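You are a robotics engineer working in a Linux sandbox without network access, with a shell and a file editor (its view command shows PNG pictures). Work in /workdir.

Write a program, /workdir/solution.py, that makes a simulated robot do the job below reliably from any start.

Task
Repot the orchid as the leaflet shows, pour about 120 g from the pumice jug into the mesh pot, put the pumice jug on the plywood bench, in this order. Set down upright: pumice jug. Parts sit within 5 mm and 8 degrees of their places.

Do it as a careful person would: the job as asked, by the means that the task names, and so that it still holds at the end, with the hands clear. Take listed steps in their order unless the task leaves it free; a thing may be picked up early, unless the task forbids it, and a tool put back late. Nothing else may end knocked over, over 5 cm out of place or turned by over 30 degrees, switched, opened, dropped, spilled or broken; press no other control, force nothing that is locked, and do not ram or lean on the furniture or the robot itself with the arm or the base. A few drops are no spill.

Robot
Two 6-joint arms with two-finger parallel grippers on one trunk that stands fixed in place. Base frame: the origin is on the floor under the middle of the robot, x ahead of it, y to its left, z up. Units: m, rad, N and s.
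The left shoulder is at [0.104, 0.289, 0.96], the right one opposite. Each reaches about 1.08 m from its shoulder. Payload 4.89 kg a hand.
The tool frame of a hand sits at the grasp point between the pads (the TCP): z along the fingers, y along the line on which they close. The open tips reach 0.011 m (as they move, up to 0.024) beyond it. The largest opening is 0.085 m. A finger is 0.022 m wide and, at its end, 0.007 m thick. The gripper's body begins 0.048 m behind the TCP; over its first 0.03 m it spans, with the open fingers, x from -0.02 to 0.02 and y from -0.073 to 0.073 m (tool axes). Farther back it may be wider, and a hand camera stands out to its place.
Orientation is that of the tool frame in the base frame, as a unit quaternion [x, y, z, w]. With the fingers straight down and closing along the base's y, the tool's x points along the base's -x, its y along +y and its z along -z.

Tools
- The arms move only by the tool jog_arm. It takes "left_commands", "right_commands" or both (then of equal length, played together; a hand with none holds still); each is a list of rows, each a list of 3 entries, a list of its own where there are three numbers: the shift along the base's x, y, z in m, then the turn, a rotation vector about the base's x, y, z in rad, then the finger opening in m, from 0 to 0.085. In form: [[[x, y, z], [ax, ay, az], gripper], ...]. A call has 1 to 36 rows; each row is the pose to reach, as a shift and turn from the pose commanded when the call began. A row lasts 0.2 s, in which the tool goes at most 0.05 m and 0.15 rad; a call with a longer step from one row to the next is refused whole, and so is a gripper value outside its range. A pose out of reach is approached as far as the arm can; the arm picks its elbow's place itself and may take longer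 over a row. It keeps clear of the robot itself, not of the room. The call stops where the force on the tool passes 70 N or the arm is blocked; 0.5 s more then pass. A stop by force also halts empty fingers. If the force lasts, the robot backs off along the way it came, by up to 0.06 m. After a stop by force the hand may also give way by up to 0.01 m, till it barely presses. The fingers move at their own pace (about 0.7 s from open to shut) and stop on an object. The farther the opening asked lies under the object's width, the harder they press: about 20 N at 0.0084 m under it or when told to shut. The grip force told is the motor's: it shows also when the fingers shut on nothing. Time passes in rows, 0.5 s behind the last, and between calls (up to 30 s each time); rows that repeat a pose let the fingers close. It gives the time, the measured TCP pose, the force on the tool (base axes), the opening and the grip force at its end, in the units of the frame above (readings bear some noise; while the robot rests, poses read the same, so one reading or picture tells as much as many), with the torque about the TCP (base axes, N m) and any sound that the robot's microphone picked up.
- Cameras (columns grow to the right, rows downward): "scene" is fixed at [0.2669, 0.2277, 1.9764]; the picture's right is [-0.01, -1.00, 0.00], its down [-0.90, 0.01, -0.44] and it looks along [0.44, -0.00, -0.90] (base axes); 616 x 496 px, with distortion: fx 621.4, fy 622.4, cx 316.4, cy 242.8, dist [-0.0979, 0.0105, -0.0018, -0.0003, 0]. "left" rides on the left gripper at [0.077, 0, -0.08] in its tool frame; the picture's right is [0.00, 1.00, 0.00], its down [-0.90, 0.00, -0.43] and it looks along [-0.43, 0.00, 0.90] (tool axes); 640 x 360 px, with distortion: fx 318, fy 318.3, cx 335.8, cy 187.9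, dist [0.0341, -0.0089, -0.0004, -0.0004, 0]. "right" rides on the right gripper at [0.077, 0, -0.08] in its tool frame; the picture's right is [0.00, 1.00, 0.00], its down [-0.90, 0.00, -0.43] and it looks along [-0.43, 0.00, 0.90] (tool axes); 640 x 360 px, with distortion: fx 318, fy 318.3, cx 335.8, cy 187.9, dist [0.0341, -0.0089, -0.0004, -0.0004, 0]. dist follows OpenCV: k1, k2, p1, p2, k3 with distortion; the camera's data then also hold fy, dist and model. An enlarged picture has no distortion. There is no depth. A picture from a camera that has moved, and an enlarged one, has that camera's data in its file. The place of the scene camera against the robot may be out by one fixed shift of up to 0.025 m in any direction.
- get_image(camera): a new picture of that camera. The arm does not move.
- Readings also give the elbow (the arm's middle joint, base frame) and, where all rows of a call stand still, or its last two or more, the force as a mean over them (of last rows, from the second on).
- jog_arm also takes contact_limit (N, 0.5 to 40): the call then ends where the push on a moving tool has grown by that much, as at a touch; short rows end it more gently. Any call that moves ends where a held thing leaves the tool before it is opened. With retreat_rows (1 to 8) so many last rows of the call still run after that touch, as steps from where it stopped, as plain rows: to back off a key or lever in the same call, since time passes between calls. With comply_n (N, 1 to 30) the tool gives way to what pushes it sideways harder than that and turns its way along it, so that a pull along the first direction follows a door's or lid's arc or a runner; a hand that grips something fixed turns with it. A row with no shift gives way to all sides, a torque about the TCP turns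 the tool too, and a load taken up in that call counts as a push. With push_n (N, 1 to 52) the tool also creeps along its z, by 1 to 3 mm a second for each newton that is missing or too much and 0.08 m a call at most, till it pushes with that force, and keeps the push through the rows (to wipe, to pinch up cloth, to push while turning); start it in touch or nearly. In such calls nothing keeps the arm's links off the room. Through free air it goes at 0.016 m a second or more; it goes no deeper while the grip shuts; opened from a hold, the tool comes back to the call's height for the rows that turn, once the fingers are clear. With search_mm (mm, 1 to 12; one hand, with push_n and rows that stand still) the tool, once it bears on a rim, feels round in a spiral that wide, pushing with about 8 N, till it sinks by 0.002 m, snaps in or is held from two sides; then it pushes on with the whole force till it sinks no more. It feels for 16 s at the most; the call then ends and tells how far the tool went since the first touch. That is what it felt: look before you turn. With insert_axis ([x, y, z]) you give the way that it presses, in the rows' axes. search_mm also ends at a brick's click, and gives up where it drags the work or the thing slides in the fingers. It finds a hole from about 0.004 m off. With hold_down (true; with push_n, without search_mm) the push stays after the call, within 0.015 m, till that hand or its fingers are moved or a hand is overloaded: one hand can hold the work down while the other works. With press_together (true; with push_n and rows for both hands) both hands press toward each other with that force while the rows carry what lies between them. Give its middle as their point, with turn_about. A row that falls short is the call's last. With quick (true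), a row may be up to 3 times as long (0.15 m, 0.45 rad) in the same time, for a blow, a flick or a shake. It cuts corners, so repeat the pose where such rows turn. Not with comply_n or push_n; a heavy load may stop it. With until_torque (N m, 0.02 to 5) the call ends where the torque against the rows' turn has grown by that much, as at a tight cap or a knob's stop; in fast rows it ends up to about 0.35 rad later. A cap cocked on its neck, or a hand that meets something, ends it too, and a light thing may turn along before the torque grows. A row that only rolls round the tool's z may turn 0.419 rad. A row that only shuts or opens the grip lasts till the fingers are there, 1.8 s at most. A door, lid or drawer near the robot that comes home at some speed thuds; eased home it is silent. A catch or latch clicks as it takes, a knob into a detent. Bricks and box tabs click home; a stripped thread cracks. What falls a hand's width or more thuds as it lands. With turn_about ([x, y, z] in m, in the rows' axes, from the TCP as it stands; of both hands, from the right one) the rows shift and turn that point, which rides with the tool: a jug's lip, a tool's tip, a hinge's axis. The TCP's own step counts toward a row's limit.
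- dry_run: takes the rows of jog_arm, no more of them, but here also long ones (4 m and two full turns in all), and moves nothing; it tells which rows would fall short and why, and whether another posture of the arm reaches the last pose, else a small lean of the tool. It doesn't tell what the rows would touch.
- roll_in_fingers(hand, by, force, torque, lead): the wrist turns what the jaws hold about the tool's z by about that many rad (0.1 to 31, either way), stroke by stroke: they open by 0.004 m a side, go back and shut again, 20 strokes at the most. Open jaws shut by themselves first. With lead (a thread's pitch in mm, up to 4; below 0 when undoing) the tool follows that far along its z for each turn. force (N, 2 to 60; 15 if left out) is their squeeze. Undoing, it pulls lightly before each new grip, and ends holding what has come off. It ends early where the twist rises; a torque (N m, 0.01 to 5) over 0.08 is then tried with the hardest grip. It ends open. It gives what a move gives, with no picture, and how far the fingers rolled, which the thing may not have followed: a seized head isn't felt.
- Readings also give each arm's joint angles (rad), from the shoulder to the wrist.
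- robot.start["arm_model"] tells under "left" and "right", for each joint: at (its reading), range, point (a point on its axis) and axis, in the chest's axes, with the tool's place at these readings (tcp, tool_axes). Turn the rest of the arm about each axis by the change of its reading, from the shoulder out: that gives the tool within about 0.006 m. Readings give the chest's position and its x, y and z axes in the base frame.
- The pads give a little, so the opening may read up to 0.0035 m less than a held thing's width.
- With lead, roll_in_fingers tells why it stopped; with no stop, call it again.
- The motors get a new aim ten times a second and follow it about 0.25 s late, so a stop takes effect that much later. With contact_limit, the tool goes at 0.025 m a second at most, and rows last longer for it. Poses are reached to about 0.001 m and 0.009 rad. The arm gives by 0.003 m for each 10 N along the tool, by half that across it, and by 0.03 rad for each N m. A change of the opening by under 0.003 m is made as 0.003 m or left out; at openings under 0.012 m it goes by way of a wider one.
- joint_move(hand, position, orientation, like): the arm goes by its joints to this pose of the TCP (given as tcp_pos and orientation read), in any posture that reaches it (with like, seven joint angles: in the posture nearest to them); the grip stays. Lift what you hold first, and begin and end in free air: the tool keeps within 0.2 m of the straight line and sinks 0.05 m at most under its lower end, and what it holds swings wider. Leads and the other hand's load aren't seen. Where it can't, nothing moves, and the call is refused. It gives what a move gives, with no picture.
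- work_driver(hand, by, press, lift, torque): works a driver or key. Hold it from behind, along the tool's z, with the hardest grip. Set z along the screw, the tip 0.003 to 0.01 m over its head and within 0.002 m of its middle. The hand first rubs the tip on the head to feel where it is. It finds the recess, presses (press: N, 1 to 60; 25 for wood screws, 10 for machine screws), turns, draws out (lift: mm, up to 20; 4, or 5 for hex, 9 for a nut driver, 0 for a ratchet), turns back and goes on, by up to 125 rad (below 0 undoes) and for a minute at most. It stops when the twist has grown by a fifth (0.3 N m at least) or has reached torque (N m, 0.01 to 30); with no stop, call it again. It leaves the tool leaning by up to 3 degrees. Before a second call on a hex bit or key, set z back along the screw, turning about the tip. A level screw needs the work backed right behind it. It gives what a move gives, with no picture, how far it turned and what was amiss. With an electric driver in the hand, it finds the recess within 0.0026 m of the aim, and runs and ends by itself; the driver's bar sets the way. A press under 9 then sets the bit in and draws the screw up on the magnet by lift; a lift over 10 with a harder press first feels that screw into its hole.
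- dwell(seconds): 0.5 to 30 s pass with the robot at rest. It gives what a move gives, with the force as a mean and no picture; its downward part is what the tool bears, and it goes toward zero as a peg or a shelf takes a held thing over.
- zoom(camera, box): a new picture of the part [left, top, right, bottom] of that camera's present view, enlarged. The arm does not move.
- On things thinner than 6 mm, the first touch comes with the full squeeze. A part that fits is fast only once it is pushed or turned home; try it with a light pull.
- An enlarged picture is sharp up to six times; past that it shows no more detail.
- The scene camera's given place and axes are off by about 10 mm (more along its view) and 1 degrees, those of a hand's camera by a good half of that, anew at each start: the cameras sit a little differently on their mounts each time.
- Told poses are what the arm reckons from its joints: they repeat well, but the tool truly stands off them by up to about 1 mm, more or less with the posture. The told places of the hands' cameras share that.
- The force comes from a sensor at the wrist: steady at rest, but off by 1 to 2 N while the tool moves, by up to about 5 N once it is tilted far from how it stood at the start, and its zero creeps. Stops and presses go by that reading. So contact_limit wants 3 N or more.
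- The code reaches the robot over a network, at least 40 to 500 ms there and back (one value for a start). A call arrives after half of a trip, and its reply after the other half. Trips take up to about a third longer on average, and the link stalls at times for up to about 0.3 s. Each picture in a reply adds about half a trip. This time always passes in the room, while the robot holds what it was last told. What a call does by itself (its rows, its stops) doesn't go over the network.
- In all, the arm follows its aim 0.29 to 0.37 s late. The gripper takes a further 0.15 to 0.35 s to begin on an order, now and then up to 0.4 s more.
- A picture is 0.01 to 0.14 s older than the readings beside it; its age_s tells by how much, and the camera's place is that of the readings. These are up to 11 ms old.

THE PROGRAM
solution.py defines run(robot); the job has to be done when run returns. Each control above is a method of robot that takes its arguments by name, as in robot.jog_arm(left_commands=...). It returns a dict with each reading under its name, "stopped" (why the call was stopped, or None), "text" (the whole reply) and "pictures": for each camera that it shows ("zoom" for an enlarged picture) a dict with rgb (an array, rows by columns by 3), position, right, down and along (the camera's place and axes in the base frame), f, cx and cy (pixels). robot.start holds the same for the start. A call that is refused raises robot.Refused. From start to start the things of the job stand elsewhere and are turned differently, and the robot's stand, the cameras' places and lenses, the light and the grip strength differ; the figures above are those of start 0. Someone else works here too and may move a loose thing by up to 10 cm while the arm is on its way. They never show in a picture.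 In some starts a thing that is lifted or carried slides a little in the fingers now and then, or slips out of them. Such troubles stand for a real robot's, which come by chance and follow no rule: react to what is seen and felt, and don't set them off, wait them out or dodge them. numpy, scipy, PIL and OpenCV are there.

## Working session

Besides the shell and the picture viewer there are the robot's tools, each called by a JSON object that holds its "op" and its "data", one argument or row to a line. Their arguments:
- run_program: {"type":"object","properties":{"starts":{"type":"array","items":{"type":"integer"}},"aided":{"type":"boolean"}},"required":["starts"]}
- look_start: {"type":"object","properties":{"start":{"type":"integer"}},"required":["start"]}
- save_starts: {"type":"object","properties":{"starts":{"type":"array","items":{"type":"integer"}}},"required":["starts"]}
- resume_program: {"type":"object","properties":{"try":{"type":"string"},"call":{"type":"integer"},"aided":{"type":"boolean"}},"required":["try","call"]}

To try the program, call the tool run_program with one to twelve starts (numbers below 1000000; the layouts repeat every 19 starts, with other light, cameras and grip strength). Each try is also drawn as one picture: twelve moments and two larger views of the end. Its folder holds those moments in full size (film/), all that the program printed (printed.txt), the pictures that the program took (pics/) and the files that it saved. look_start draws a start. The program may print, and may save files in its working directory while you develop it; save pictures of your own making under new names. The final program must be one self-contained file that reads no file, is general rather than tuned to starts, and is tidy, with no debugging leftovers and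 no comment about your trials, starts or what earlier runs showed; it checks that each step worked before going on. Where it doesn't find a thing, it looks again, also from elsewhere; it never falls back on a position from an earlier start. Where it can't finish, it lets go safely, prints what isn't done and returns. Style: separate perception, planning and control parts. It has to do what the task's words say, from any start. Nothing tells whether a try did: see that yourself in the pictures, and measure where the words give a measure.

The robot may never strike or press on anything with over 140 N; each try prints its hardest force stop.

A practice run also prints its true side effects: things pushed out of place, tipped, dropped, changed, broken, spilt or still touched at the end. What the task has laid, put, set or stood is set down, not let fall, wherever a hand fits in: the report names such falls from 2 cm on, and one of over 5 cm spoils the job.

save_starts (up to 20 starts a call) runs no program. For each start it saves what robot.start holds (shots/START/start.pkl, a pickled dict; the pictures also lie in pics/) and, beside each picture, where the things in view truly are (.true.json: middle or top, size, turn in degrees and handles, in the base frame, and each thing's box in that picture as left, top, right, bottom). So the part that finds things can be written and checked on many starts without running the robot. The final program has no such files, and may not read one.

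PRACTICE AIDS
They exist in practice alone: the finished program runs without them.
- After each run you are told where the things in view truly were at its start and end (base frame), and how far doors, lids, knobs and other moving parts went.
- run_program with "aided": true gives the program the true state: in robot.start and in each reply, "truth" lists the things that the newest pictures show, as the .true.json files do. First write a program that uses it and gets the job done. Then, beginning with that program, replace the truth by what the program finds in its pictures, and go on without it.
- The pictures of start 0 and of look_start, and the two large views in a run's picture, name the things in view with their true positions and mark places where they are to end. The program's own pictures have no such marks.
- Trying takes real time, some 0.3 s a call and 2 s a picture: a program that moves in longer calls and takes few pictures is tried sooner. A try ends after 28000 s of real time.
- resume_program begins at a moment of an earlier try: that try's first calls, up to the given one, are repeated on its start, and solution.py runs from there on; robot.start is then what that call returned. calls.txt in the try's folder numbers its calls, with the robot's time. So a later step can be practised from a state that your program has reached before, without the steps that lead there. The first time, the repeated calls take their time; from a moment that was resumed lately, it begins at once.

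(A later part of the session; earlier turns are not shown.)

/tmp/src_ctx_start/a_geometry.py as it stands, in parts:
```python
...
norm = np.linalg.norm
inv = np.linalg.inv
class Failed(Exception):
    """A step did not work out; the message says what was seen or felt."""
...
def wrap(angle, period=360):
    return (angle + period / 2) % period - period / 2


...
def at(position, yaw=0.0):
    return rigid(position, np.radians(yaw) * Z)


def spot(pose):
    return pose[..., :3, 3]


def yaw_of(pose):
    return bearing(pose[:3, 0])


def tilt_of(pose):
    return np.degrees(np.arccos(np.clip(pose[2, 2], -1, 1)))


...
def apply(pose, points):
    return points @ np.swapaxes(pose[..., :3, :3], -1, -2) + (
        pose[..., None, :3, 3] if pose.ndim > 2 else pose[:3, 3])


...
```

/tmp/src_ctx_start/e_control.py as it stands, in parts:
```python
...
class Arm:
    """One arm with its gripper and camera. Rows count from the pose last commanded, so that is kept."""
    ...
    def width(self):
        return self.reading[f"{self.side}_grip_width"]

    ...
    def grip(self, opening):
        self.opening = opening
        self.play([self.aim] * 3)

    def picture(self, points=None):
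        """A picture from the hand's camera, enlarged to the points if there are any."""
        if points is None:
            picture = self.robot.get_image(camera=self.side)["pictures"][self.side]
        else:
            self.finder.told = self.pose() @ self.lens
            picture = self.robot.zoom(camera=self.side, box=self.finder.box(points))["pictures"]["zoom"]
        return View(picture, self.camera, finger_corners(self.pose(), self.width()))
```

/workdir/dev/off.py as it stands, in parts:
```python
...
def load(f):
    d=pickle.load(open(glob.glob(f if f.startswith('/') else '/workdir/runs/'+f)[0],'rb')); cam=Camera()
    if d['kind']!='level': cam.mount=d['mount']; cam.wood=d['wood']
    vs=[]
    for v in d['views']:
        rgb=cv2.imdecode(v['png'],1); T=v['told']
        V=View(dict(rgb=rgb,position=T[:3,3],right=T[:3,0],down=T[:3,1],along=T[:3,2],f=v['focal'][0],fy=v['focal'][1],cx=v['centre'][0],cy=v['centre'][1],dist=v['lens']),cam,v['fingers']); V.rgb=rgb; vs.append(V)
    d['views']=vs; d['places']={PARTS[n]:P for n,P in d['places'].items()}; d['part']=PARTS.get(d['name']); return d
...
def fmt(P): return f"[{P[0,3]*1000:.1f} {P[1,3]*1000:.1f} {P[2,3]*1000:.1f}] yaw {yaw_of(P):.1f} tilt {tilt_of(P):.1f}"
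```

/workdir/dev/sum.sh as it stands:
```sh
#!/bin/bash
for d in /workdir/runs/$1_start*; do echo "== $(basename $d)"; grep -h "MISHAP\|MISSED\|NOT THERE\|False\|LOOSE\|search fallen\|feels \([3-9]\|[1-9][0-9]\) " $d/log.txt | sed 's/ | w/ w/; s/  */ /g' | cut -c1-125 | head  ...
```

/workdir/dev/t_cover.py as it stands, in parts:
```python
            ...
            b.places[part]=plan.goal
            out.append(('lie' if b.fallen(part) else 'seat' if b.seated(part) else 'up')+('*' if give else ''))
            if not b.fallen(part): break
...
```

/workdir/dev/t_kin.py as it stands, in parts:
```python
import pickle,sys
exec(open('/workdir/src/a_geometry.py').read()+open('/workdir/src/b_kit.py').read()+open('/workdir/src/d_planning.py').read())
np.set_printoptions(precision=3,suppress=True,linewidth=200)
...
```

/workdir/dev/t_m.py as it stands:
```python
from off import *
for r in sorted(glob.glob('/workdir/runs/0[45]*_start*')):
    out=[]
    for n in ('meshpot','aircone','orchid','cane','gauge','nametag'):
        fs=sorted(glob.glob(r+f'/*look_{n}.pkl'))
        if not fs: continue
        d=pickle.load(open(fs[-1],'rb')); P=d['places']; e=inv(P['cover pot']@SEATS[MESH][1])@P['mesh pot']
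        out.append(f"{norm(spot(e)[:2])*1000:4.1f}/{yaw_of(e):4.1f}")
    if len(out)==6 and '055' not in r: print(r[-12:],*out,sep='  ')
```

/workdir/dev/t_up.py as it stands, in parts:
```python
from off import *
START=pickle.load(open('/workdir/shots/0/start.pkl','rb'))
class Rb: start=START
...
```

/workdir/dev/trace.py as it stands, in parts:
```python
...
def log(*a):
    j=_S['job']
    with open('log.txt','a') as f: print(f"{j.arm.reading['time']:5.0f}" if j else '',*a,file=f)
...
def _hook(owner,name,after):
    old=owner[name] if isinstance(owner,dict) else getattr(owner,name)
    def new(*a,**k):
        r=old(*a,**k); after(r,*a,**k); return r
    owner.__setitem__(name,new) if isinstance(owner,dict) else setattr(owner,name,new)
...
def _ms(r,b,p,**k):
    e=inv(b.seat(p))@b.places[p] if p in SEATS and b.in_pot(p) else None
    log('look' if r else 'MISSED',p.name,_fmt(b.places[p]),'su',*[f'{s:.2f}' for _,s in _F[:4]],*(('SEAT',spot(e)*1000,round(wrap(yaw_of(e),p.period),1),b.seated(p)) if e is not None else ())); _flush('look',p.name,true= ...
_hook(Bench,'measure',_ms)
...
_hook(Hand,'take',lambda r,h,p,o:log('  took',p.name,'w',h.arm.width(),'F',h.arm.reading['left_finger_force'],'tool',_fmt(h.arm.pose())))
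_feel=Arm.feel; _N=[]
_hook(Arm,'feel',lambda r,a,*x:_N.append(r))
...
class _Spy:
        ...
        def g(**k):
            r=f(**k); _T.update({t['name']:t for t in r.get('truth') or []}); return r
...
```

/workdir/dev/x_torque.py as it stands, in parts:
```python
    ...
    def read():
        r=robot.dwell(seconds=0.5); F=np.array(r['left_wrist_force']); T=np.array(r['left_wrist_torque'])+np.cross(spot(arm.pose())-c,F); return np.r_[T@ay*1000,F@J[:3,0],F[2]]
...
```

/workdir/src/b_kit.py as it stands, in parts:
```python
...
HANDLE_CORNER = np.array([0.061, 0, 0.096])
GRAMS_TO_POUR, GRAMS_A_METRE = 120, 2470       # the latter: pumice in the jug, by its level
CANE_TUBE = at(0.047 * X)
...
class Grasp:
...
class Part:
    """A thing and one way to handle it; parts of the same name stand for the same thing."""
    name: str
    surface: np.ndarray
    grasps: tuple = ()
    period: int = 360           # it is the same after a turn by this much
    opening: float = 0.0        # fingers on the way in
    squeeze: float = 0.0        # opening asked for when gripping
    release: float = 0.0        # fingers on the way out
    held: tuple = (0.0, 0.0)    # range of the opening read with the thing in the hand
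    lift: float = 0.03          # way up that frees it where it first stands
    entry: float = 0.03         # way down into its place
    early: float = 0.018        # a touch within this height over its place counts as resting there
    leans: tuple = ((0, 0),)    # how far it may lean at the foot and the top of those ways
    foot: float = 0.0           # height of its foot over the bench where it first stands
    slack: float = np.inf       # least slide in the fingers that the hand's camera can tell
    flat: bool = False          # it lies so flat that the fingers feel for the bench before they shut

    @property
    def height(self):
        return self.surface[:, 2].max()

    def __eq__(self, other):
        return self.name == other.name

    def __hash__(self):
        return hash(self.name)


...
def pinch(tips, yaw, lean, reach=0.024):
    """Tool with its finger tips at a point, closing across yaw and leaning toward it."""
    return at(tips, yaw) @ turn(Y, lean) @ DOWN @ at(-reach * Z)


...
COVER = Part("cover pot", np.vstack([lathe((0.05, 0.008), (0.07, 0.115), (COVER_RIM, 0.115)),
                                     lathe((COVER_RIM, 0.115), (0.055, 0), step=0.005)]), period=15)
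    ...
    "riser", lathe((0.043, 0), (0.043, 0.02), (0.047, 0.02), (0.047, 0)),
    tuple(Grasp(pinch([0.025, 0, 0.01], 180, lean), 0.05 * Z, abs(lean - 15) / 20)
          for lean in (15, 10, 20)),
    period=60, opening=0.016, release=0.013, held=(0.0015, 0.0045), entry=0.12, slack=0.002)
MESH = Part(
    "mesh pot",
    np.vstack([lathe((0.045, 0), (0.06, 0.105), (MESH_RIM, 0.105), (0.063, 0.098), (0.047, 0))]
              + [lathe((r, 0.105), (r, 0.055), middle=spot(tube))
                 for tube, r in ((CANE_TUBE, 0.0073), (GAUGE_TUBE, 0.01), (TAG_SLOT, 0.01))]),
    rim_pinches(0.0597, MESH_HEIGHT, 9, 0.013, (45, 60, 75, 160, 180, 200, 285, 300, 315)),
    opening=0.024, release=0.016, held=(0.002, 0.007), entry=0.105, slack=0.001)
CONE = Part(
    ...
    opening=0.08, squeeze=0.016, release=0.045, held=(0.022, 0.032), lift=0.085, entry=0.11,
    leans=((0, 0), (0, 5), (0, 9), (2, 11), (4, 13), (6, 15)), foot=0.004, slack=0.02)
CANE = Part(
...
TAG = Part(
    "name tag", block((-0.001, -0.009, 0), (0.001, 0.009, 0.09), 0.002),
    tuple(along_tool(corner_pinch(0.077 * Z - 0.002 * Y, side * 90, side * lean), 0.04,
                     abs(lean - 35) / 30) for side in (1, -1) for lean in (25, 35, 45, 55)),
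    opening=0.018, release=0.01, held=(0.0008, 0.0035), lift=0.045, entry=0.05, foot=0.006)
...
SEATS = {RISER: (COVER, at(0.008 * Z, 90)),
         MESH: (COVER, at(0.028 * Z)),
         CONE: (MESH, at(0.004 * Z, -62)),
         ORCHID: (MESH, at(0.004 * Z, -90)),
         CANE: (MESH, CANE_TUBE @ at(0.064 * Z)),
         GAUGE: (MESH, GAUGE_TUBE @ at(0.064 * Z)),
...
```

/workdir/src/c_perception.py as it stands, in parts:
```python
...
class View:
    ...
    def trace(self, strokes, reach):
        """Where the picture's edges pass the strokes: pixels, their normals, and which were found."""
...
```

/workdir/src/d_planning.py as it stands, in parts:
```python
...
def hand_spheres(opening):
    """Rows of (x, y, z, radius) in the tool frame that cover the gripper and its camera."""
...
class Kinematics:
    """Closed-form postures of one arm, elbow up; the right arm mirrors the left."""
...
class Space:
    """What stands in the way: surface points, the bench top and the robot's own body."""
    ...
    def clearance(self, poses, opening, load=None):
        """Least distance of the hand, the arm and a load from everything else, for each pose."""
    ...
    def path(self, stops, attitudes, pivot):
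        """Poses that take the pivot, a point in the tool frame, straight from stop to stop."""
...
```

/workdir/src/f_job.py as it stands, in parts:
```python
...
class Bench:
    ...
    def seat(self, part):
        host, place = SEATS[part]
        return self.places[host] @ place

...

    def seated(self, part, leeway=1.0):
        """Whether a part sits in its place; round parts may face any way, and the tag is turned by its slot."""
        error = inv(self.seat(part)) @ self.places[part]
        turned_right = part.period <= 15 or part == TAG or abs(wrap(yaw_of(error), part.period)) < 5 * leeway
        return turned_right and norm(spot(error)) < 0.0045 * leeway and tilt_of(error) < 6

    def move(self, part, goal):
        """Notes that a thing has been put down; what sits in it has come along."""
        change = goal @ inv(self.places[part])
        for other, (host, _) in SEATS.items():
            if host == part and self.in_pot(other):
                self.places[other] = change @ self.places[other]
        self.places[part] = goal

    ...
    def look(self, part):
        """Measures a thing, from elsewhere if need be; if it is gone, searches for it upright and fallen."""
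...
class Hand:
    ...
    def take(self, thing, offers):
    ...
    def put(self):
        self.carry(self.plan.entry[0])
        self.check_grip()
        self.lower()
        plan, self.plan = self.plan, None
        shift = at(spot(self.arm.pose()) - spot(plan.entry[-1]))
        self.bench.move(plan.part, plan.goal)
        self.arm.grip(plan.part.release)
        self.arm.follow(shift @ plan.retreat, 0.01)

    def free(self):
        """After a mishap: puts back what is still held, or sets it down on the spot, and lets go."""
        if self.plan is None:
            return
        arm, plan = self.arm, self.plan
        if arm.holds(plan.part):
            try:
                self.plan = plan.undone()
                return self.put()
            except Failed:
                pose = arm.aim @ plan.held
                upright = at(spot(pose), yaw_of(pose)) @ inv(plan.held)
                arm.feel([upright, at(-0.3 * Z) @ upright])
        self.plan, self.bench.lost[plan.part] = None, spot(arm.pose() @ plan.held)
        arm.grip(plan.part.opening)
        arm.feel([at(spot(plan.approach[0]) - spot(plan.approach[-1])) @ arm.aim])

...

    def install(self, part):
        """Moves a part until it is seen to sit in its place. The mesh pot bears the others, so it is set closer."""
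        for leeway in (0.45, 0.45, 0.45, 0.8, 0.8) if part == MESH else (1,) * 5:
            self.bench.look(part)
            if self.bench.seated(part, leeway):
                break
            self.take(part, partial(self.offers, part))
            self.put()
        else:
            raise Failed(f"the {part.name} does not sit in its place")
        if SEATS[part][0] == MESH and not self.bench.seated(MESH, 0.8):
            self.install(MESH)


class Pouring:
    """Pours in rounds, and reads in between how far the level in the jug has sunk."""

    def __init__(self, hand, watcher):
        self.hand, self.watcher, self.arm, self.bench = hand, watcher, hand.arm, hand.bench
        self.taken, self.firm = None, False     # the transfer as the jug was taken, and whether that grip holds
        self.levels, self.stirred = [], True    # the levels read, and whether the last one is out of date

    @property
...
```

{"op": "run_program", "data": {
  "starts": [209,212,213,215,216,218]
}}

```text
start 209: the program ran to its end; ended at 1083 s after 356 calls; force stops 0; side effects: none; picture: runs/058_start209/film.png
truly, at the start (base frame, m): pot riser middle [0.803, 0.106, 0.75], turned -85.0 degrees; mesh pot middle [1.034, -0.022, 0.793], turned -64.0 degrees; air cone middle [0.72, 0.225, 0.764], turned -78.0 degrees; potbound orchid middle [0.818, 0.441, 0.869], turned -89.0 degrees; green cane middle [0.738, 0.449, 0.846], turned -90.0 degrees; water level gauge middle [0.735, 0.401, 0.791], turned -90.0 degrees; yellow name tag middle [0.736, 0.351, 0.791], turned -90.0 degrees; pumice jug middle [0.76, -0.043, 0.803], turned 111.0 degrees; plywood bench top [0.96, -0.079, 0.74], turned -90.0 degrees
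truly, at the end (base frame, m): mesh pot middle [0.883, 0.261, 0.821], turned -91.0 degrees; potbound orchid middle [0.886, 0.265, 0.902], turned -94.0 degrees; green cane middle [0.932, 0.262, 0.932], turned -84.0 degrees; water level gauge middle [0.861, 0.221, 0.877], turned -83.0 degrees; yellow name tag middle [0.861, 0.303, 0.887], turned -154.0 degrees; pumice jug middle [0.68, -0.054, 0.803], turned 163.0 degrees; plywood bench top [0.96, -0.079, 0.74], turned -90.0 degrees; yellow riser middle [0.75, -0.31, 0.792], turned -90.0 degrees; pressure gauge middle [0.75, -0.362, 0.771], turned -90.0 degrees
While pouring the pumice: the arm did not get through (stopped in row 7 (left hand): the held thing left the tool; the commanded pose is now the measured one).
Done; about 120 g were poured.

start 212: the program ran to its end; ended at 999 s after 319 calls; force stops 0; side effects: none; picture: runs/058_start212/film.png
truly, at the start (base frame, m): pot riser middle [0.538, 0.013, 0.75], turned 180.0 degrees; mesh pot middle [0.756, -0.029, 0.793], turned 69.0 degrees; air cone middle [0.592, 0.475, 0.764], turned -160.0 degrees; potbound orchid middle [0.728, 0.379, 0.869], turned -61.0 degrees; green cane middle [0.588, 0.349, 0.846], turned -90.0 degrees; water level gauge middle [0.585, 0.301, 0.791], turned -90.0 degrees; yellow name tag middle [0.586, 0.251, 0.791], turned -90.0 degrees; pumice jug middle [0.578, -0.152, 0.803], turned 20.0 degrees; plywood bench top [0.81, -0.179, 0.74], turned -90.0 degrees; green riser middle [0.6, -0.306, 0.807], turned -90.0 degrees; red riser middle [0.6, -0.254, 0.784], turned -90.0 degrees; blue riser middle [0.6, -0.358, 0.799], turned -90.0 degrees; yellow riser middle [0.6, -0.41, 0.792], turned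 -90.0 degrees
truly, at the end (base frame, m): mesh pot middle [0.731, 0.161, 0.821], turned -90.0 degrees; potbound orchid middle [0.732, 0.165, 0.902], turned -91.0 degrees; green cane middle [0.781, 0.161, 0.932], turned -90.0 degrees; water level gauge middle [0.71, 0.121, 0.877], turned -90.0 degrees; yellow name tag middle [0.71, 0.203, 0.887], turned -152.0 degrees; pumice jug middle [0.568, -0.152, 0.803], turned 151.0 degrees; plywood bench top [0.81, -0.179, 0.74], turned -90.0 degrees; blue riser middle [0.6, -0.358, 0.799], turned -90.0 degrees; yellow riser middle [0.6, -0.41, 0.792], turned -90.0 degrees; green riser middle [0.6, -0.306, 0.807], turned -90.0 degrees; pressure gauge middle [0.6, -0.462, 0.771], turned -90.0 degrees; red riser middle [0.6, -0.254, 0.784], turned -90.0 degrees
Done; about 118 g were poured.

start 213: the program ran to its end; ended at 739 s after 240 calls; force stops 0; side effects: none; picture: runs/058_start213/film.png
truly, at the start (base frame, m): pot riser middle [0.561, 0.068, 0.75], turned 163.0 degrees; mesh pot middle [0.761, 0.061, 0.793], turned -107.0 degrees; air cone middle [0.6, 0.194, 0.764], turned -157.0 degrees; potbound orchid middle [0.767, 0.494, 0.869], turned -96.0 degrees; green cane middle [0.588, 0.448, 0.846], turned -90.0 degrees; water level gauge middle [0.585, 0.401, 0.791], turned -90.0 degrees; yellow name tag middle [0.586, 0.351, 0.791], turned -90.0 degrees; pumice jug middle [0.575, -0.068, 0.803], turned 173.0 degrees; plywood bench top [0.81, -0.079, 0.74], turned -90.0 degrees; glazed cover pot middle [0.73, 0.261, 0.798], turned -90.0 degrees; green riser middle [0.6, -0.206, 0.807], turned -90.0 degrees; red riser middle [0.6, -0.154, 0.784], turned -90.0 degrees; blue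 riser middle [0.6, -0.258, 0.799], turned -90.0 degrees; outgrown clear pot middle [0.766, 0.49, 0.776], turned -96.0 degrees
truly, at the end (base frame, m): mesh pot middle [0.73, 0.261, 0.821], turned -89.0 degrees; potbound orchid middle [0.733, 0.264, 0.902], turned -90.0 degrees; green cane middle [0.777, 0.261, 0.932], turned -98.0 degrees; water level gauge middle [0.709, 0.22, 0.877], turned -90.0 degrees; yellow name tag middle [0.707, 0.302, 0.887], turned -151.0 degrees; pumice jug middle [0.59, -0.024, 0.803], turned 159.0 degrees; plywood bench top [0.81, -0.079, 0.74], turned -90.0 degrees; yellow riser middle [0.6, -0.31, 0.792], turned -90.0 degrees; pressure gauge middle [0.6, -0.362, 0.771], turned -90.0 degrees; blue riser middle [0.6, -0.258, 0.799], turned -90.0 degrees; nozzle strainer middle [0.6, -0.439, 0.759], turned -90.0 degrees; green riser middle [0.6, -0.206, 0.807], turned -90.0 degrees
Done; about 117 g were poured.

start 215: the program ran to its end; ended at 1003 s after 303 calls; force stops 0; side effects: none; picture: runs/058_start215/film.png
truly, at the start (base frame, m): pot riser middle [0.664, 0.198, 0.75], turned 101.0 degrees; mesh pot middle [0.931, -0.049, 0.793], turned -73.0 degrees; air cone middle [0.701, 0.414, 0.764], turned -64.0 degrees; potbound orchid middle [0.902, 0.394, 0.869], turned -125.0 degrees; green cane middle [0.738, 0.349, 0.846], turned -90.0 degrees; water level gauge middle [0.735, 0.301, 0.791], turned -90.0 degrees; yellow name tag middle [0.736, 0.251, 0.791], turned -90.0 degrees; pumice jug middle [0.769, -0.057, 0.803], turned -123.0 degrees; plywood bench top [0.96, -0.179, 0.74], turned -90.0 degrees
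truly, at the end (base frame, m): mesh pot middle [0.878, 0.162, 0.821], turned -90.0 degrees; potbound orchid middle [0.88, 0.168, 0.902], turned -91.0 degrees; green cane middle [0.927, 0.159, 0.932], turned -102.0 degrees; water level gauge middle [0.856, 0.122, 0.877], turned -90.0 degrees; yellow name tag middle [0.857, 0.204, 0.887], turned -152.0 degrees; pumice jug middle [0.676, -0.148, 0.803], turned 158.0 degrees; plywood bench top [0.96, -0.179, 0.74], turned -90.0 degrees; blue riser middle [0.75, -0.358, 0.799], turned -90.0 degrees; yellow riser middle [0.75, -0.41, 0.792], turned -90.0 degrees; green riser middle [0.75, -0.306, 0.807], turned -90.0 degrees; pressure gauge middle [0.75, -0.462, 0.771], turned -90.0 degrees
Done; about 120 g were poured.

start 216: the program ran to its end; ended at 708 s after 196 calls; force stops 0; side effects: rp riser is still touched; rp cover is still touched; picture: runs/058_start216/film.png
truly, at the start (base frame, m): pot riser middle [0.528, 0.074, 0.75], turned -95.0 degrees; mesh pot middle [0.685, -0.109, 0.793], turned -75.0 degrees; air cone middle [0.626, 0.027, 0.764], turned -89.0 degrees; potbound orchid middle [0.733, 0.372, 0.869], turned -122.0 degrees; green cane middle [0.538, 0.349, 0.846], turned -90.0 degrees; water level gauge middle [0.535, 0.301, 0.791], turned -90.0 degrees; yellow name tag middle [0.536, 0.251, 0.791], turned -90.0 degrees; pumice jug middle [0.454, -0.132, 0.803], turned -119.0 degrees; plywood bench top [0.76, -0.179, 0.74], turned -90.0 degrees; green riser middle [0.55, -0.306, 0.807], turned -90.0 degrees; red riser middle [0.55, -0.254, 0.784], turned -90.0 degrees; blue riser middle [0.55, -0.358, 0.799], turned -90.0 degrees; yellow mist nozzle middle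 [0.68, -0.244, 0.755], turned -90.0 degrees; yellow riser middle [0.55, -0.41, 0.792], turned -90.0 degrees; glazed cover pot middle [0.68, 0.161, 0.798], turned -90.0 degrees; green mist nozzle middle [0.68, -0.299, 0.755], turned -90.0 degrees
truly, at the end (base frame, m): pot riser middle [0.525, 0.202, 1.183], turned -59.0 degrees; mesh pot middle [0.685, -0.109, 0.793], turned -75.0 degrees; air cone middle [0.626, 0.027, 0.764], turned -89.0 degrees; potbound orchid middle [0.733, 0.372, 0.869], turned -122.0 degrees; green cane middle [0.538, 0.349, 0.846], turned -90.0 degrees; water level gauge middle [0.535, 0.301, 0.791], turned -90.0 degrees; yellow name tag middle [0.536, 0.251, 0.791], turned -90.0 degrees; pumice jug middle [0.455, -0.132, 0.803], turned -119.0 degrees; plywood bench top [0.76, -0.179, 0.74], turned -90.0 degrees; glazed cover pot middle [0.515, 0.2, 1.221], turned -61.0 degrees; blue riser middle [0.55, -0.358, 0.799], turned -90.0 degrees; yellow riser middle [0.55, -0.41, 0.792], turned -90.0 degrees; green riser middle [0.55, -0.306, 0.807], turned -90.0 degrees; pressure gauge middle [0.55, -0.462, 0.771], turned -90.0 degrees; red riser middle [0.55, -0.254, 0.784], turned -90.0 degrees
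While placing the riser: the riser is not to be found.
While placing the riser: the riser is not to be found.
While placing the riser: the riser is not to be found.
While placing the riser: the riser is not to be found.
Not done: placing the riser, placing the mesh pot, placing the air cone, placing the orchid, placing the cane, placing the gauge, placing the name tag, pouring the pumice, setting the jug down

start 218: the program ran to its end; ended at 886 s after 293 calls; force stops 0; side effects: none; picture: runs/058_start218/film.png
truly, at the start (base frame, m): pot riser middle [0.504, 0.096, 0.75], turned -126.0 degrees; mesh pot middle [0.7, -0.133, 0.793], turned 71.0 degrees; air cone middle [0.461, 0.234, 0.764], turned 88.0 degrees; potbound orchid middle [0.724, 0.372, 0.869], turned -97.0 degrees; green cane middle [0.538, 0.349, 0.846], turned -90.0 degrees; water level gauge middle [0.535, 0.301, 0.791], turned -90.0 degrees; yellow name tag middle [0.536, 0.251, 0.791], turned -90.0 degrees; pumice jug middle [0.511, -0.156, 0.803], turned 167.0 degrees; plywood bench top [0.76, -0.179, 0.74], turned -90.0 degrees; green riser middle [0.55, -0.306, 0.807], turned -90.0 degrees; red riser middle [0.55, -0.254, 0.784], turned -90.0 degrees; blue riser middle [0.55, -0.358, 0.799], turned -90.0 degrees
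truly, at the end (base frame, m): mesh pot middle [0.681, 0.159, 0.821], turned -91.0 degrees; potbound orchid middle [0.684, 0.163, 0.902], turned -91.0 degrees; green cane middle [0.728, 0.159, 0.932], turned -87.0 degrees; water level gauge middle [0.659, 0.119, 0.877], turned -90.0 degrees; yellow name tag middle [0.659, 0.201, 0.887], turned -153.0 degrees; pumice jug middle [0.525, -0.086, 0.803], turned 135.0 degrees; plywood bench top [0.76, -0.179, 0.74], turned -90.0 degrees; blue riser middle [0.55, -0.358, 0.799], turned -90.0 degrees; green riser middle [0.55, -0.306, 0.807], turned -90.0 degrees; red riser middle [0.55, -0.254, 0.784], turned -90.0 degrees
Done; about 118 g were poured.
```

```bash
cd /workdir; sed -n 1,22p runs/058_start216/log.txt | grep -v search | cut -c1-170; sed -n 34,50p runs/058_start216/calls.txt | cut -c1-220; dev/sum.sh 058 6
```

```text
  122 mount [-1.5  0.6  6.3] [-5.3 -2.  -3.7] edges [420.  544.  739.4] cover [679.3 162.9 739.4] yaw 0.0 tilt 0.0
  137 align [ 4.3  3.2 -3.5] [-1.8 -3.4 -1.1] 0.99 0.84 0.96 0.81 0.96 0.80
  150 look riser [527.8 75.3 737.7] yaw 24.8 tilt 0.0 su 0.84
  164   took riser w 0.0027 F 20.4 tool [510.4 87.3 801.2] yaw 144.9 tilt 170.1
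  168   held riser [ 0.6 -0.1  2.7] ang 0.6 su 0.89
  177   lowered riser feels 2 [ 0.2 -0.6  1.2] tilt 0
  197 MISSED riser [679.3 162.9 747.4] yaw 30.0 tilt 0.0 su 0.02 0.03 0.02 SEAT [0. 0. 0.] 0.0 True
  204 MISSED riser [679.3 162.9 747.4] yaw 30.0 tilt 0.0 su 0.02 0.04 0.00 SEAT [0. 0. 0.] 0.0 True
  258 MISSED riser [487.0 -103.1 739.9] yaw 5.5 tilt 0.0 su 0.24 0.25 0.21
  308 MISSED riser [472.9 -187.0 739.6] yaw 31.3 tilt 0.0 su 0.15 0.19 0.05
  308 MISHAP the riser is not to be found | w 0.014 [475.1 -187.3 906.8] yaw 180.0 tilt 166.2 None
  314 MISSED riser [679.3 162.9 747.4] yaw 30.0 tilt 0.0 su 0.02 0.03 0.02 SEAT [0. 0. 0.] 0.0 True
34 137.0 s jog_arm
35 140.2 s jog_arm
36 140.3 s zoom
37 143.6 s jog_arm
38 143.7 s zoom
39 149.9 s jog_arm
40 150.1 s zoom
41 155.9 s jog_arm
42 156.1 s zoom
43 159.9 s jog_arm
44 161.6 s jog_arm
45 164.0 s jog_arm
46 167.8 s jog_arm
47 168.0 s zoom
48 175.0 s jog_arm
49 177.0 s jog_arm
50 183.2 s jog_arm
== 058_start209
 248 look mesh pot [884.5 256.9 767.7] yaw 27.0 tilt 0.0 su 0.82 SEAT [ 4. -4.4 0.4] 27.0 False
 648 MISHAP the arm did not get through (stopped in row 7 (left hand): the held thing left the tool; the commanded pose is no
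 944 jug slid [8.8 6.6] swing -1.9 su 0.59 tilt 1.9 LOOSE
 1039 jug slid [11.3 6. ] swing -0.3 su 0.60 tilt 0.2 LOOSE
0.0 T9 75.5 T5 100.9 T2 105.2 T2 119.7 
== 058_start212
0.0 T9 74.7 T5 87.4 T3 107.4 T2 118.1 
== 058_start213
0.0 T9 117.2 
== 058_start215
0.0 T9 79.4 T4 112.8 T1 120.4 
== 058_start216
 197 MISSED riser [679.3 162.9 747.4] yaw 30.0 tilt 0.0 su 0.02 0.03 0.02 SEAT [0. 0. 0.] 0.0 True
 204 MISSED riser [679.3 162.9 747.4] yaw 30.0 tilt 0.0 su 0.02 0.04 0.00 SEAT [0. 0. 0.] 0.0 True
 258 MISSED riser [487.0 -103.1 739.9] yaw 5.5 tilt 0.0 su 0.24 0.25 0.21
 308 MISSED riser [472.9 -187.0 739.6] yaw 31.3 tilt 0.0 su 0.15 0.19 0.05
 308 MISHAP the riser is not to be found w 0.014 [475.1 -187.3 906.8] yaw 180.0 tilt 166.2 None
 314 MISSED riser [679.3 162.9 747.4] yaw 30.0 tilt 0.0 su 0.02 0.03 0.02 SEAT [0. 0. 0.] 0.0 True

== 058_start218
0.0 T9 105.1 T2 113.2 T1 111.4 T1 118.0 
```

```bash
cd /workdir; sed -n 50,58p runs/058_start216/calls.txt | xargs; ls runs/058_start216/ runs/058_start216/film | xargs | cut -c1-600; cd dev; python3 - <<'EOF'
from off import *
fs=sorted(glob.glob('/workdir/runs/058_start216/d00[6-8]*'))
ims=[]
for f in fs:
    d=load(f); print(f[-22:],fmt(d['tool']),d['width']); ims.append(cv2.resize(d['views'][0].rgb[...,::-1],(480,270)))
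ims.append(cv2.resize(cv2.imread(sorted(glob.glob('/workdir/runs/058_start216/film/*'))[3]),(480,270)))
cv2.imwrite('/workdir/pics/v.png',np.vstack([np.hstack(ims[:2]),np.hstack(ims[2:4])]))
EOF
```

```text
50 183.2 s jog_arm 51 185.6 s jog_arm 52 189.6 s jog_arm 53 197.2 s jog_arm 54 197.3 s zoom 55 203.5 s jog_arm 56 203.6 s zoom 57 209.3 s jog_arm 58 209.5 s get_image
runs/058_start216/: calls.txt d001_survey_all.pkl d002_further_all.pkl d003_calib_all.pkl d004_align_cover.pkl d005_look_riser.pkl d006_near_riser.pkl d007_carried_riser.pkl d008_look_riser.pkl d009_look_riser.pkl d010_survey_all.pkl d011_look_riser.pkl d012_survey_all.pkl d013_look_riser.pkl d014_look_riser.pkl d015_look_riser.pkl d016_survey_all.pkl d017_look_riser.pkl d018_survey_all.pkl d019_look_riser.pkl d020_look_riser.pkl d021_look_riser.pkl d022_survey_all.pkl d023_look_riser.pkl d024_survey_all.pkl d025_look_riser.pkl d026_look_riser.pkl d027_look_riser.pkl d028_survey_all.pkl d029_l
16/d006_near_riser.pkl [510.3 87.3 821.3] yaw 144.9 tilt 170.1 0.0165
d007_carried_riser.pkl [661.3 173.7 901.1] yaw 149.9 tilt 170.0 0.0027
16/d008_look_riser.pkl [681.1 162.9 912.1] yaw 179.8 tilt 165.6 0.0065
```

View /workdir/pics/v.png

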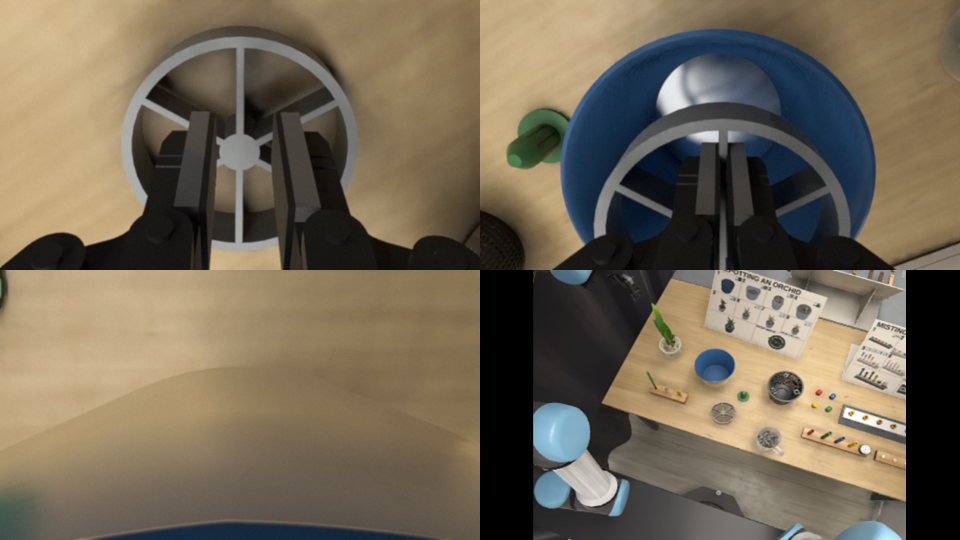

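```bash
cd /workdir/dev; python3 - <<'EOF'
from off import *
import re
for r in sorted(glob.glob('/workdir/runs/05[1-8]_start*')):
    if not os.path.exists(r+'/log.txt'): continue
    L=open(r+'/log.txt').read()
    m=re.findall(r'(\d+)   lowered riser feels (\d+) \[(.*?)\]',L); t=re.findall(r'took riser.*tilt (\S+)',L); h=re.findall(r'held riser \[(.*?)\]',L)
    if not m: continue
    T=[float(l.split()[1]) for l in open(r+'/calls.txt') if l.split()[0].isdigit()]
    k=int(np.argmin(abs(np.array(T)-float(m[-1][0]))))
    print(r[-12:].replace('_start',':'),t[-1][:3],h[-1].split()[-1],m[-1][2].split()[-1],round(T[k+1]-T[k],1),end=' | ')
print()
START=pickle.load(open('/workdir/shots/0/start.pkl','rb')); K=Kinematics(START,'left'); C=at([0.78,0.2,0.74])
sp=Space(K,np.array([0.3,2,0]),[apply(C,COVER.surface)])
for rad,z in ((0.025,0.01),(0.025,0.012),(0.022,0.012)):
  print(rad,z,[[round(sp.clearance((C@at(0.008*Z,180)@pinch([rad,0,z],180,l))[None],w)[0]*1000,1).item() for w in (0.003,0.009,0.013)] for l in (10,13,15,17,20)])
EOF
```

```text
051:201 169 1.2 -0.9 1.7 | 051:202 170 0.1 -0.2 1.8 | 051:203 170 0.9 -0.9 2.0 | 051:204 170 1.6 -2.7 1.7 | 051:206 170 1.4 -1.3 1.8 | 051:207 170 1.8 4.5 1.7 | 053:153 169 1. 0.3 1.7 | 053:154 170 0.3 0.2 1.8 | 053:170 169 0.8 -0.5 1.6 | 053:176 169 1.8 -1. 1.8 | 053:179 169 1.4 -0.3 1.6 | 053:207 170 1.3 1.5 1.1 | Traceback (most recent call last):
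  File "<stdin>", line 10, in <module>
IndexError: list index out of range
```

```bash
cd /workdir/dev; python3 - <<'EOF'
from off import *
START=pickle.load(open('/workdir/shots/0/start.pkl','rb')); K=Kinematics(START,'left'); C=at([0.78,0.2,0.74])
sp=Space(K,np.array([0.3,2,0]),[apply(C,COVER.surface)])
for rad,z in ((0.025,0.01),(0.025,0.013),(0.021,0.01),(0.021,0.013),(0.018,0.013)):
  print(rad,z,[[round(sp.clearance((C@at(0.008*Z,180)@pinch([rad,0,z],180,l))[None],w)[0]*1000,1).item() for w in (0.003,0.013)] for l in (0,5,8,10,13,15,20)])
for l in (10,15):
  T=at(0.008*Z,180)@pinch([0.025,0,0.01],180,l); s=hand_spheres(0.013); q=apply(C@T,s[:,:3]); g=sp.tree.query(q)[0]-s[:,3]; k=np.argsort(g)[:6]; print(l,np.c_[s[k]*1000,g[k]*1000,(q[k]-spot(C))*1000])
EOF
```

```text
0.025 0.01 [[-2.9, -3.8], [0.6, -0.4], [2.2, 1.2], [3.0, 2.0], [4.0, 3.0], [1.7, 1.7], [-8.3, -8.3]]
0.025 0.013 [[-2.3, -3.2], [1.1, 0.2], [2.7, 1.7], [3.6, 2.6], [4.5, 3.5], [2.7, 2.7], [-7.8, -7.8]]
0.021 0.01 [[-1.0, -1.9], [2.0, 1.0], [3.3, 2.2], [4.0, 2.9], [2.2, 2.2], [-2.1, -2.1], [-12.2, -12.2]]
0.021 0.013 [[-0.5, -1.5], [2.6, 1.5], [3.9, 2.8], [4.5, 3.4], [3.5, 3.5], [-0.9, -0.9], [-11.6, -11.6]]
0.018 0.013 [[0.8, -0.2], [3.5, 2.4], [4.6, 3.5], [5.1, 4.0], [1.0, 1.0], [-3.5, -3.5], [-14.4, -14.4]]
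10 [[  7.  -57.5 -66.7   7.    2.  -16.1 -57.5 108.6]
 [  7.   57.5 -66.7   7.    2.  -16.1  57.5 108.6]
 [ -7.  -57.5 -66.7   7.    3.7  -2.4 -57.5 106.1]
 [ -7.   57.5 -66.7   7.    3.7  -2.4  57.5 106.1]
 [  7.  -51.1 -56.7   7.    5.7 -17.9 -51.1  98.7]
 [  7.   51.1 -56.7   7.    5.7 -17.9  51.1  98.7]]
15 [[-44.    0.  -95.   21.    1.7  48.3  -0.  121.6]
 [ -7.  -57.5 -66.7   7.    3.1   5.2 -57.5 103.8]
 [ -7.   57.5 -66.7   7.    3.1   5.2  57.5 103.8]
 [  7.  -57.5 -66.7   7.    3.4  -8.3 -57.5 107.4]
 [  7.   57.5 -66.7   7.    3.4  -8.3  57.5 107.4]
 [  7.  -51.1 -56.7   7.    7.3 -10.9 -51.1  97.8]]
```

```bash
cd /workdir; grep -h "mount\|SEAT\|lowered\|held" runs/058_start209/log.txt | sed 's/  */ /g' | cut -c1-140 | head -24; cd dev; python3 t_m.py | tail -5
```

```text
 129 mount [-4.1 1.5 5.6] [-0.9 6.4 7.3] edges [612. 640. 739.4] cover [880.5 261.2 739.4] yaw 0.0 tilt 0.0
 174 held riser [-0.3 0.1 1.6] ang 0.3 su 0.85
 183 lowered riser feels 2 [-0.1 0.2 -0.3] tilt 0
 194 look riser [880.7 261.5 748.0] yaw 30.0 tilt 0.0 su 0.86 SEAT [ 0.3 -0.1 0.6] 0.0 True
 226 held mesh pot [-13.3 10.5 -7.3] ang 8.5 su 0.84
 235 lowered mesh pot feels 2 [-0.8 -0.2 -4.9] tilt 0
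 248 look mesh pot [884.5 256.9 767.7] yaw 27.0 tilt 0.0 su 0.82 SEAT [ 4. -4.4 0.4] 27.0 False
 268 held mesh pot [0.3 1.1 1.1] ang 1.6 su 0.84
 273 lowered mesh pot feels 2 [0.9 0.1 1.3] tilt 0
 285 look mesh pot [882.5 262.2 768.0] yaw 1.7 tilt 0.0 su 0.77 SEAT [2. 0.9 0.6] 1.7 True
 303 held mesh pot [ 0.3 -1.6 1.1] ang 1.4 su 0.83
 308 lowered mesh pot feels 2 [ 0.7 -0.1 1.5] tilt 1
 320 look mesh pot [881.8 261.1 767.9] yaw -0.5 tilt 0.0 su 0.78 SEAT [ 1.3 -0.1 0.5] -0.5 True
 348 held air cone [ 0.1 0.1 -1.5] ang 0.2 su 0.86
 356 lowered air cone feels 2 [-0.5 0.2 0.7] tilt 0
 373 look air cone [881.8 260.9 773.1] yaw 8.0 tilt 0.0 su 0.96 0.55 SEAT [ 0.1 -0.2 0.9] -4.0 True
 408 held orchid [ 3.9 7.1 -6.1] ang 3.7 su 0.55
 416 lowered orchid feels 2 [-0.2 0.1 2.4] tilt 0
 439 look orchid [886.7 261.3 772.4] yaw -93.6 tilt 0.2 su 0.75 0.54 SEAT [0. 3.3 0.4] -3.1 True
 478 lowered cane feels 2 [-0. -0.6 -0.6] tilt 1
 504 look cane [928.8 259.3 831.8] yaw -0.0 tilt 2.4 su 0.90 0.55 SEAT [-1.1 -1.1 -0.4] 0.7 True
 545 lowered gauge feels 2 [-0.2 0. -0.9] tilt 0
 560 look gauge [861.3 221.2 832.5] yaw 14.0 tilt 0.2 su 0.76 0.70 SEAT [ 0.4 -0.5 0.2] -0.0 True
 599 lowered name tag feels 2 [ 0.2 -0.4 0.5] tilt 0
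058_start209   1.3/-0.5   1.4/-1.0   2.9/-0.5   2.4/-0.7   2.2/-1.0   2.8/-0.8
058_start212   1.1/ 0.1   1.5/-0.4   1.1/ 0.1   1.0/-0.4   1.4/-0.5   1.3/-0.2
058_start213   0.2/ 1.4   0.6/ 0.6   0.2/ 1.0   0.1/ 0.6   0.1/ 0.6   0.2/ 0.9
058_start215   1.0/-0.9   1.3/-1.3   1.3/-1.1   1.6/-0.2   1.3/-0.7   1.5/-0.6
058_start218   0.8/-0.2   2.4/-0.9   2.5/-0.6   2.3/-0.8   2.3/-0.4   2.5/-0.5
```

```bash
cd /workdir; python3 - <<'EOF'
k=open('src/b_kit.py').read()
k=k.replace('''    tuple(Grasp(pinch([0.025, 0, 0.01], 180, lean), 0.05 * Z, abs(lean - 15) / 20)
          for lean in (15, 10, 20)),''','''    tuple(Grasp(pinch([0.025, 0, 0.012], 180, lean), 0.05 * Z, abs(lean - 13) / 3) for lean in (13, 11, 15)),''')
k=k.replace('''    flat: bool = False ''','''    aim: float = 0.9            # share of the tolerance within which it is set, as long as that succeeds
    flat: bool = False ''')
k=k.replace("entry=0.105, slack=0.001)","entry=0.105, slack=0.001, aim=0.55)")
k=k.replace("foot=0.004, slack=0.02)","foot=0.004, slack=0.02, aim=0.55)")
k=k.replace("GRAMS_TO_POUR, GRAMS_A_METRE","SHIFT_ALLOWED, TURN_ALLOWED = 0.005, 8\nGRAMS_TO_POUR, GRAMS_A_METRE",1)
open('src/b_kit.py','w').write(k)
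f=open('src/f_job.py').read()
a=f.index("    def seated(self"); b=f.index("    def move(self")
f=f[:a]+'''    def misfit(self, part):
        """How far a part is from its place, as a share of the tolerance.

        Round parts may face any way, and the tag is turned by its slot. A turn of the mesh pot shifts its tubes."""
        error = inv(self.seat(part)) @ self.places[part]
        twist = 0 if part.period <= 15 or part == TAG else abs(wrap(yaw_of(error), part.period))
        shift = norm(spot(error)) + (np.radians(twist) * norm(spot(CANE_TUBE)) if part == MESH else 0)
        return max(shift / SHIFT_ALLOWED, twist / TURN_ALLOWED, tilt_of(error) / TURN_ALLOWED)

'''+f[b:]
a=f.index("    def install(self"); b=f.index("class Pouring")
f=f[:a]+'''    def install(self, part):
        """Moves a part until it is seen to sit in its place; the mesh pot is set right again if it was pushed."""
        for allowed in (part.aim,) * 3 + (0.9,) * 3:
            self.bench.look(part)
            if self.bench.misfit(part) < allowed:
                break
            self.take(part, partial(self.offers, part))
            self.put()
        else:
            raise Failed(f"the {part.name} does not sit in its place")
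        if SEATS[part][0] == MESH and self.bench.misfit(MESH) > 0.85:
            self.install(MESH)


'''+f[b:]
f=f.replace("        self.arm.grip(plan.part.release)\n","        self.arm.let_go(plan.part.release)\n")
f=f.replace("        arm.grip(plan.part.opening)\n","        arm.let_go(plan.part.opening)\n")
open('src/f_job.py','w').write(f)
e=open('src/e_control.py').read()
e=e.replace('''    def picture(self''','''    def let_go(self, opening):
        """Opens the fingers, and eases them back if they are wedged in something."""
        before = self.width()
        self.grip(opening)
        if self.width() < opening - 0.002:
            self.grip((before + self.width()) / 2)

    def picture(self''')
open('src/e_control.py','w').write(e)
t=open('dev/trace.py').read()
t=t.replace("b.seated(p))","round(b.misfit(p),2),b.misfit(p)<p.aim)")
t=t.replace("_feel=Arm.feel;","_hook(Arm,'let_go',lambda r,a,o:(a.opening!=o or abs(a.width()-o)>0.001) and log('WEDGED?',o,a.width(),a.opening))\n_feel=Arm.feel;")
open('dev/trace.py','w').write(t)
EOF
sed -i 's/b.seated(part)/b.misfit(part)<0.9/' dev/t_cover.py; sed -i 's/grep -h "MISHAP/grep -h "WEDGED\\|MISHAP/' dev/sum.sh; ./build.sh trace
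```

```text
(no output)
```

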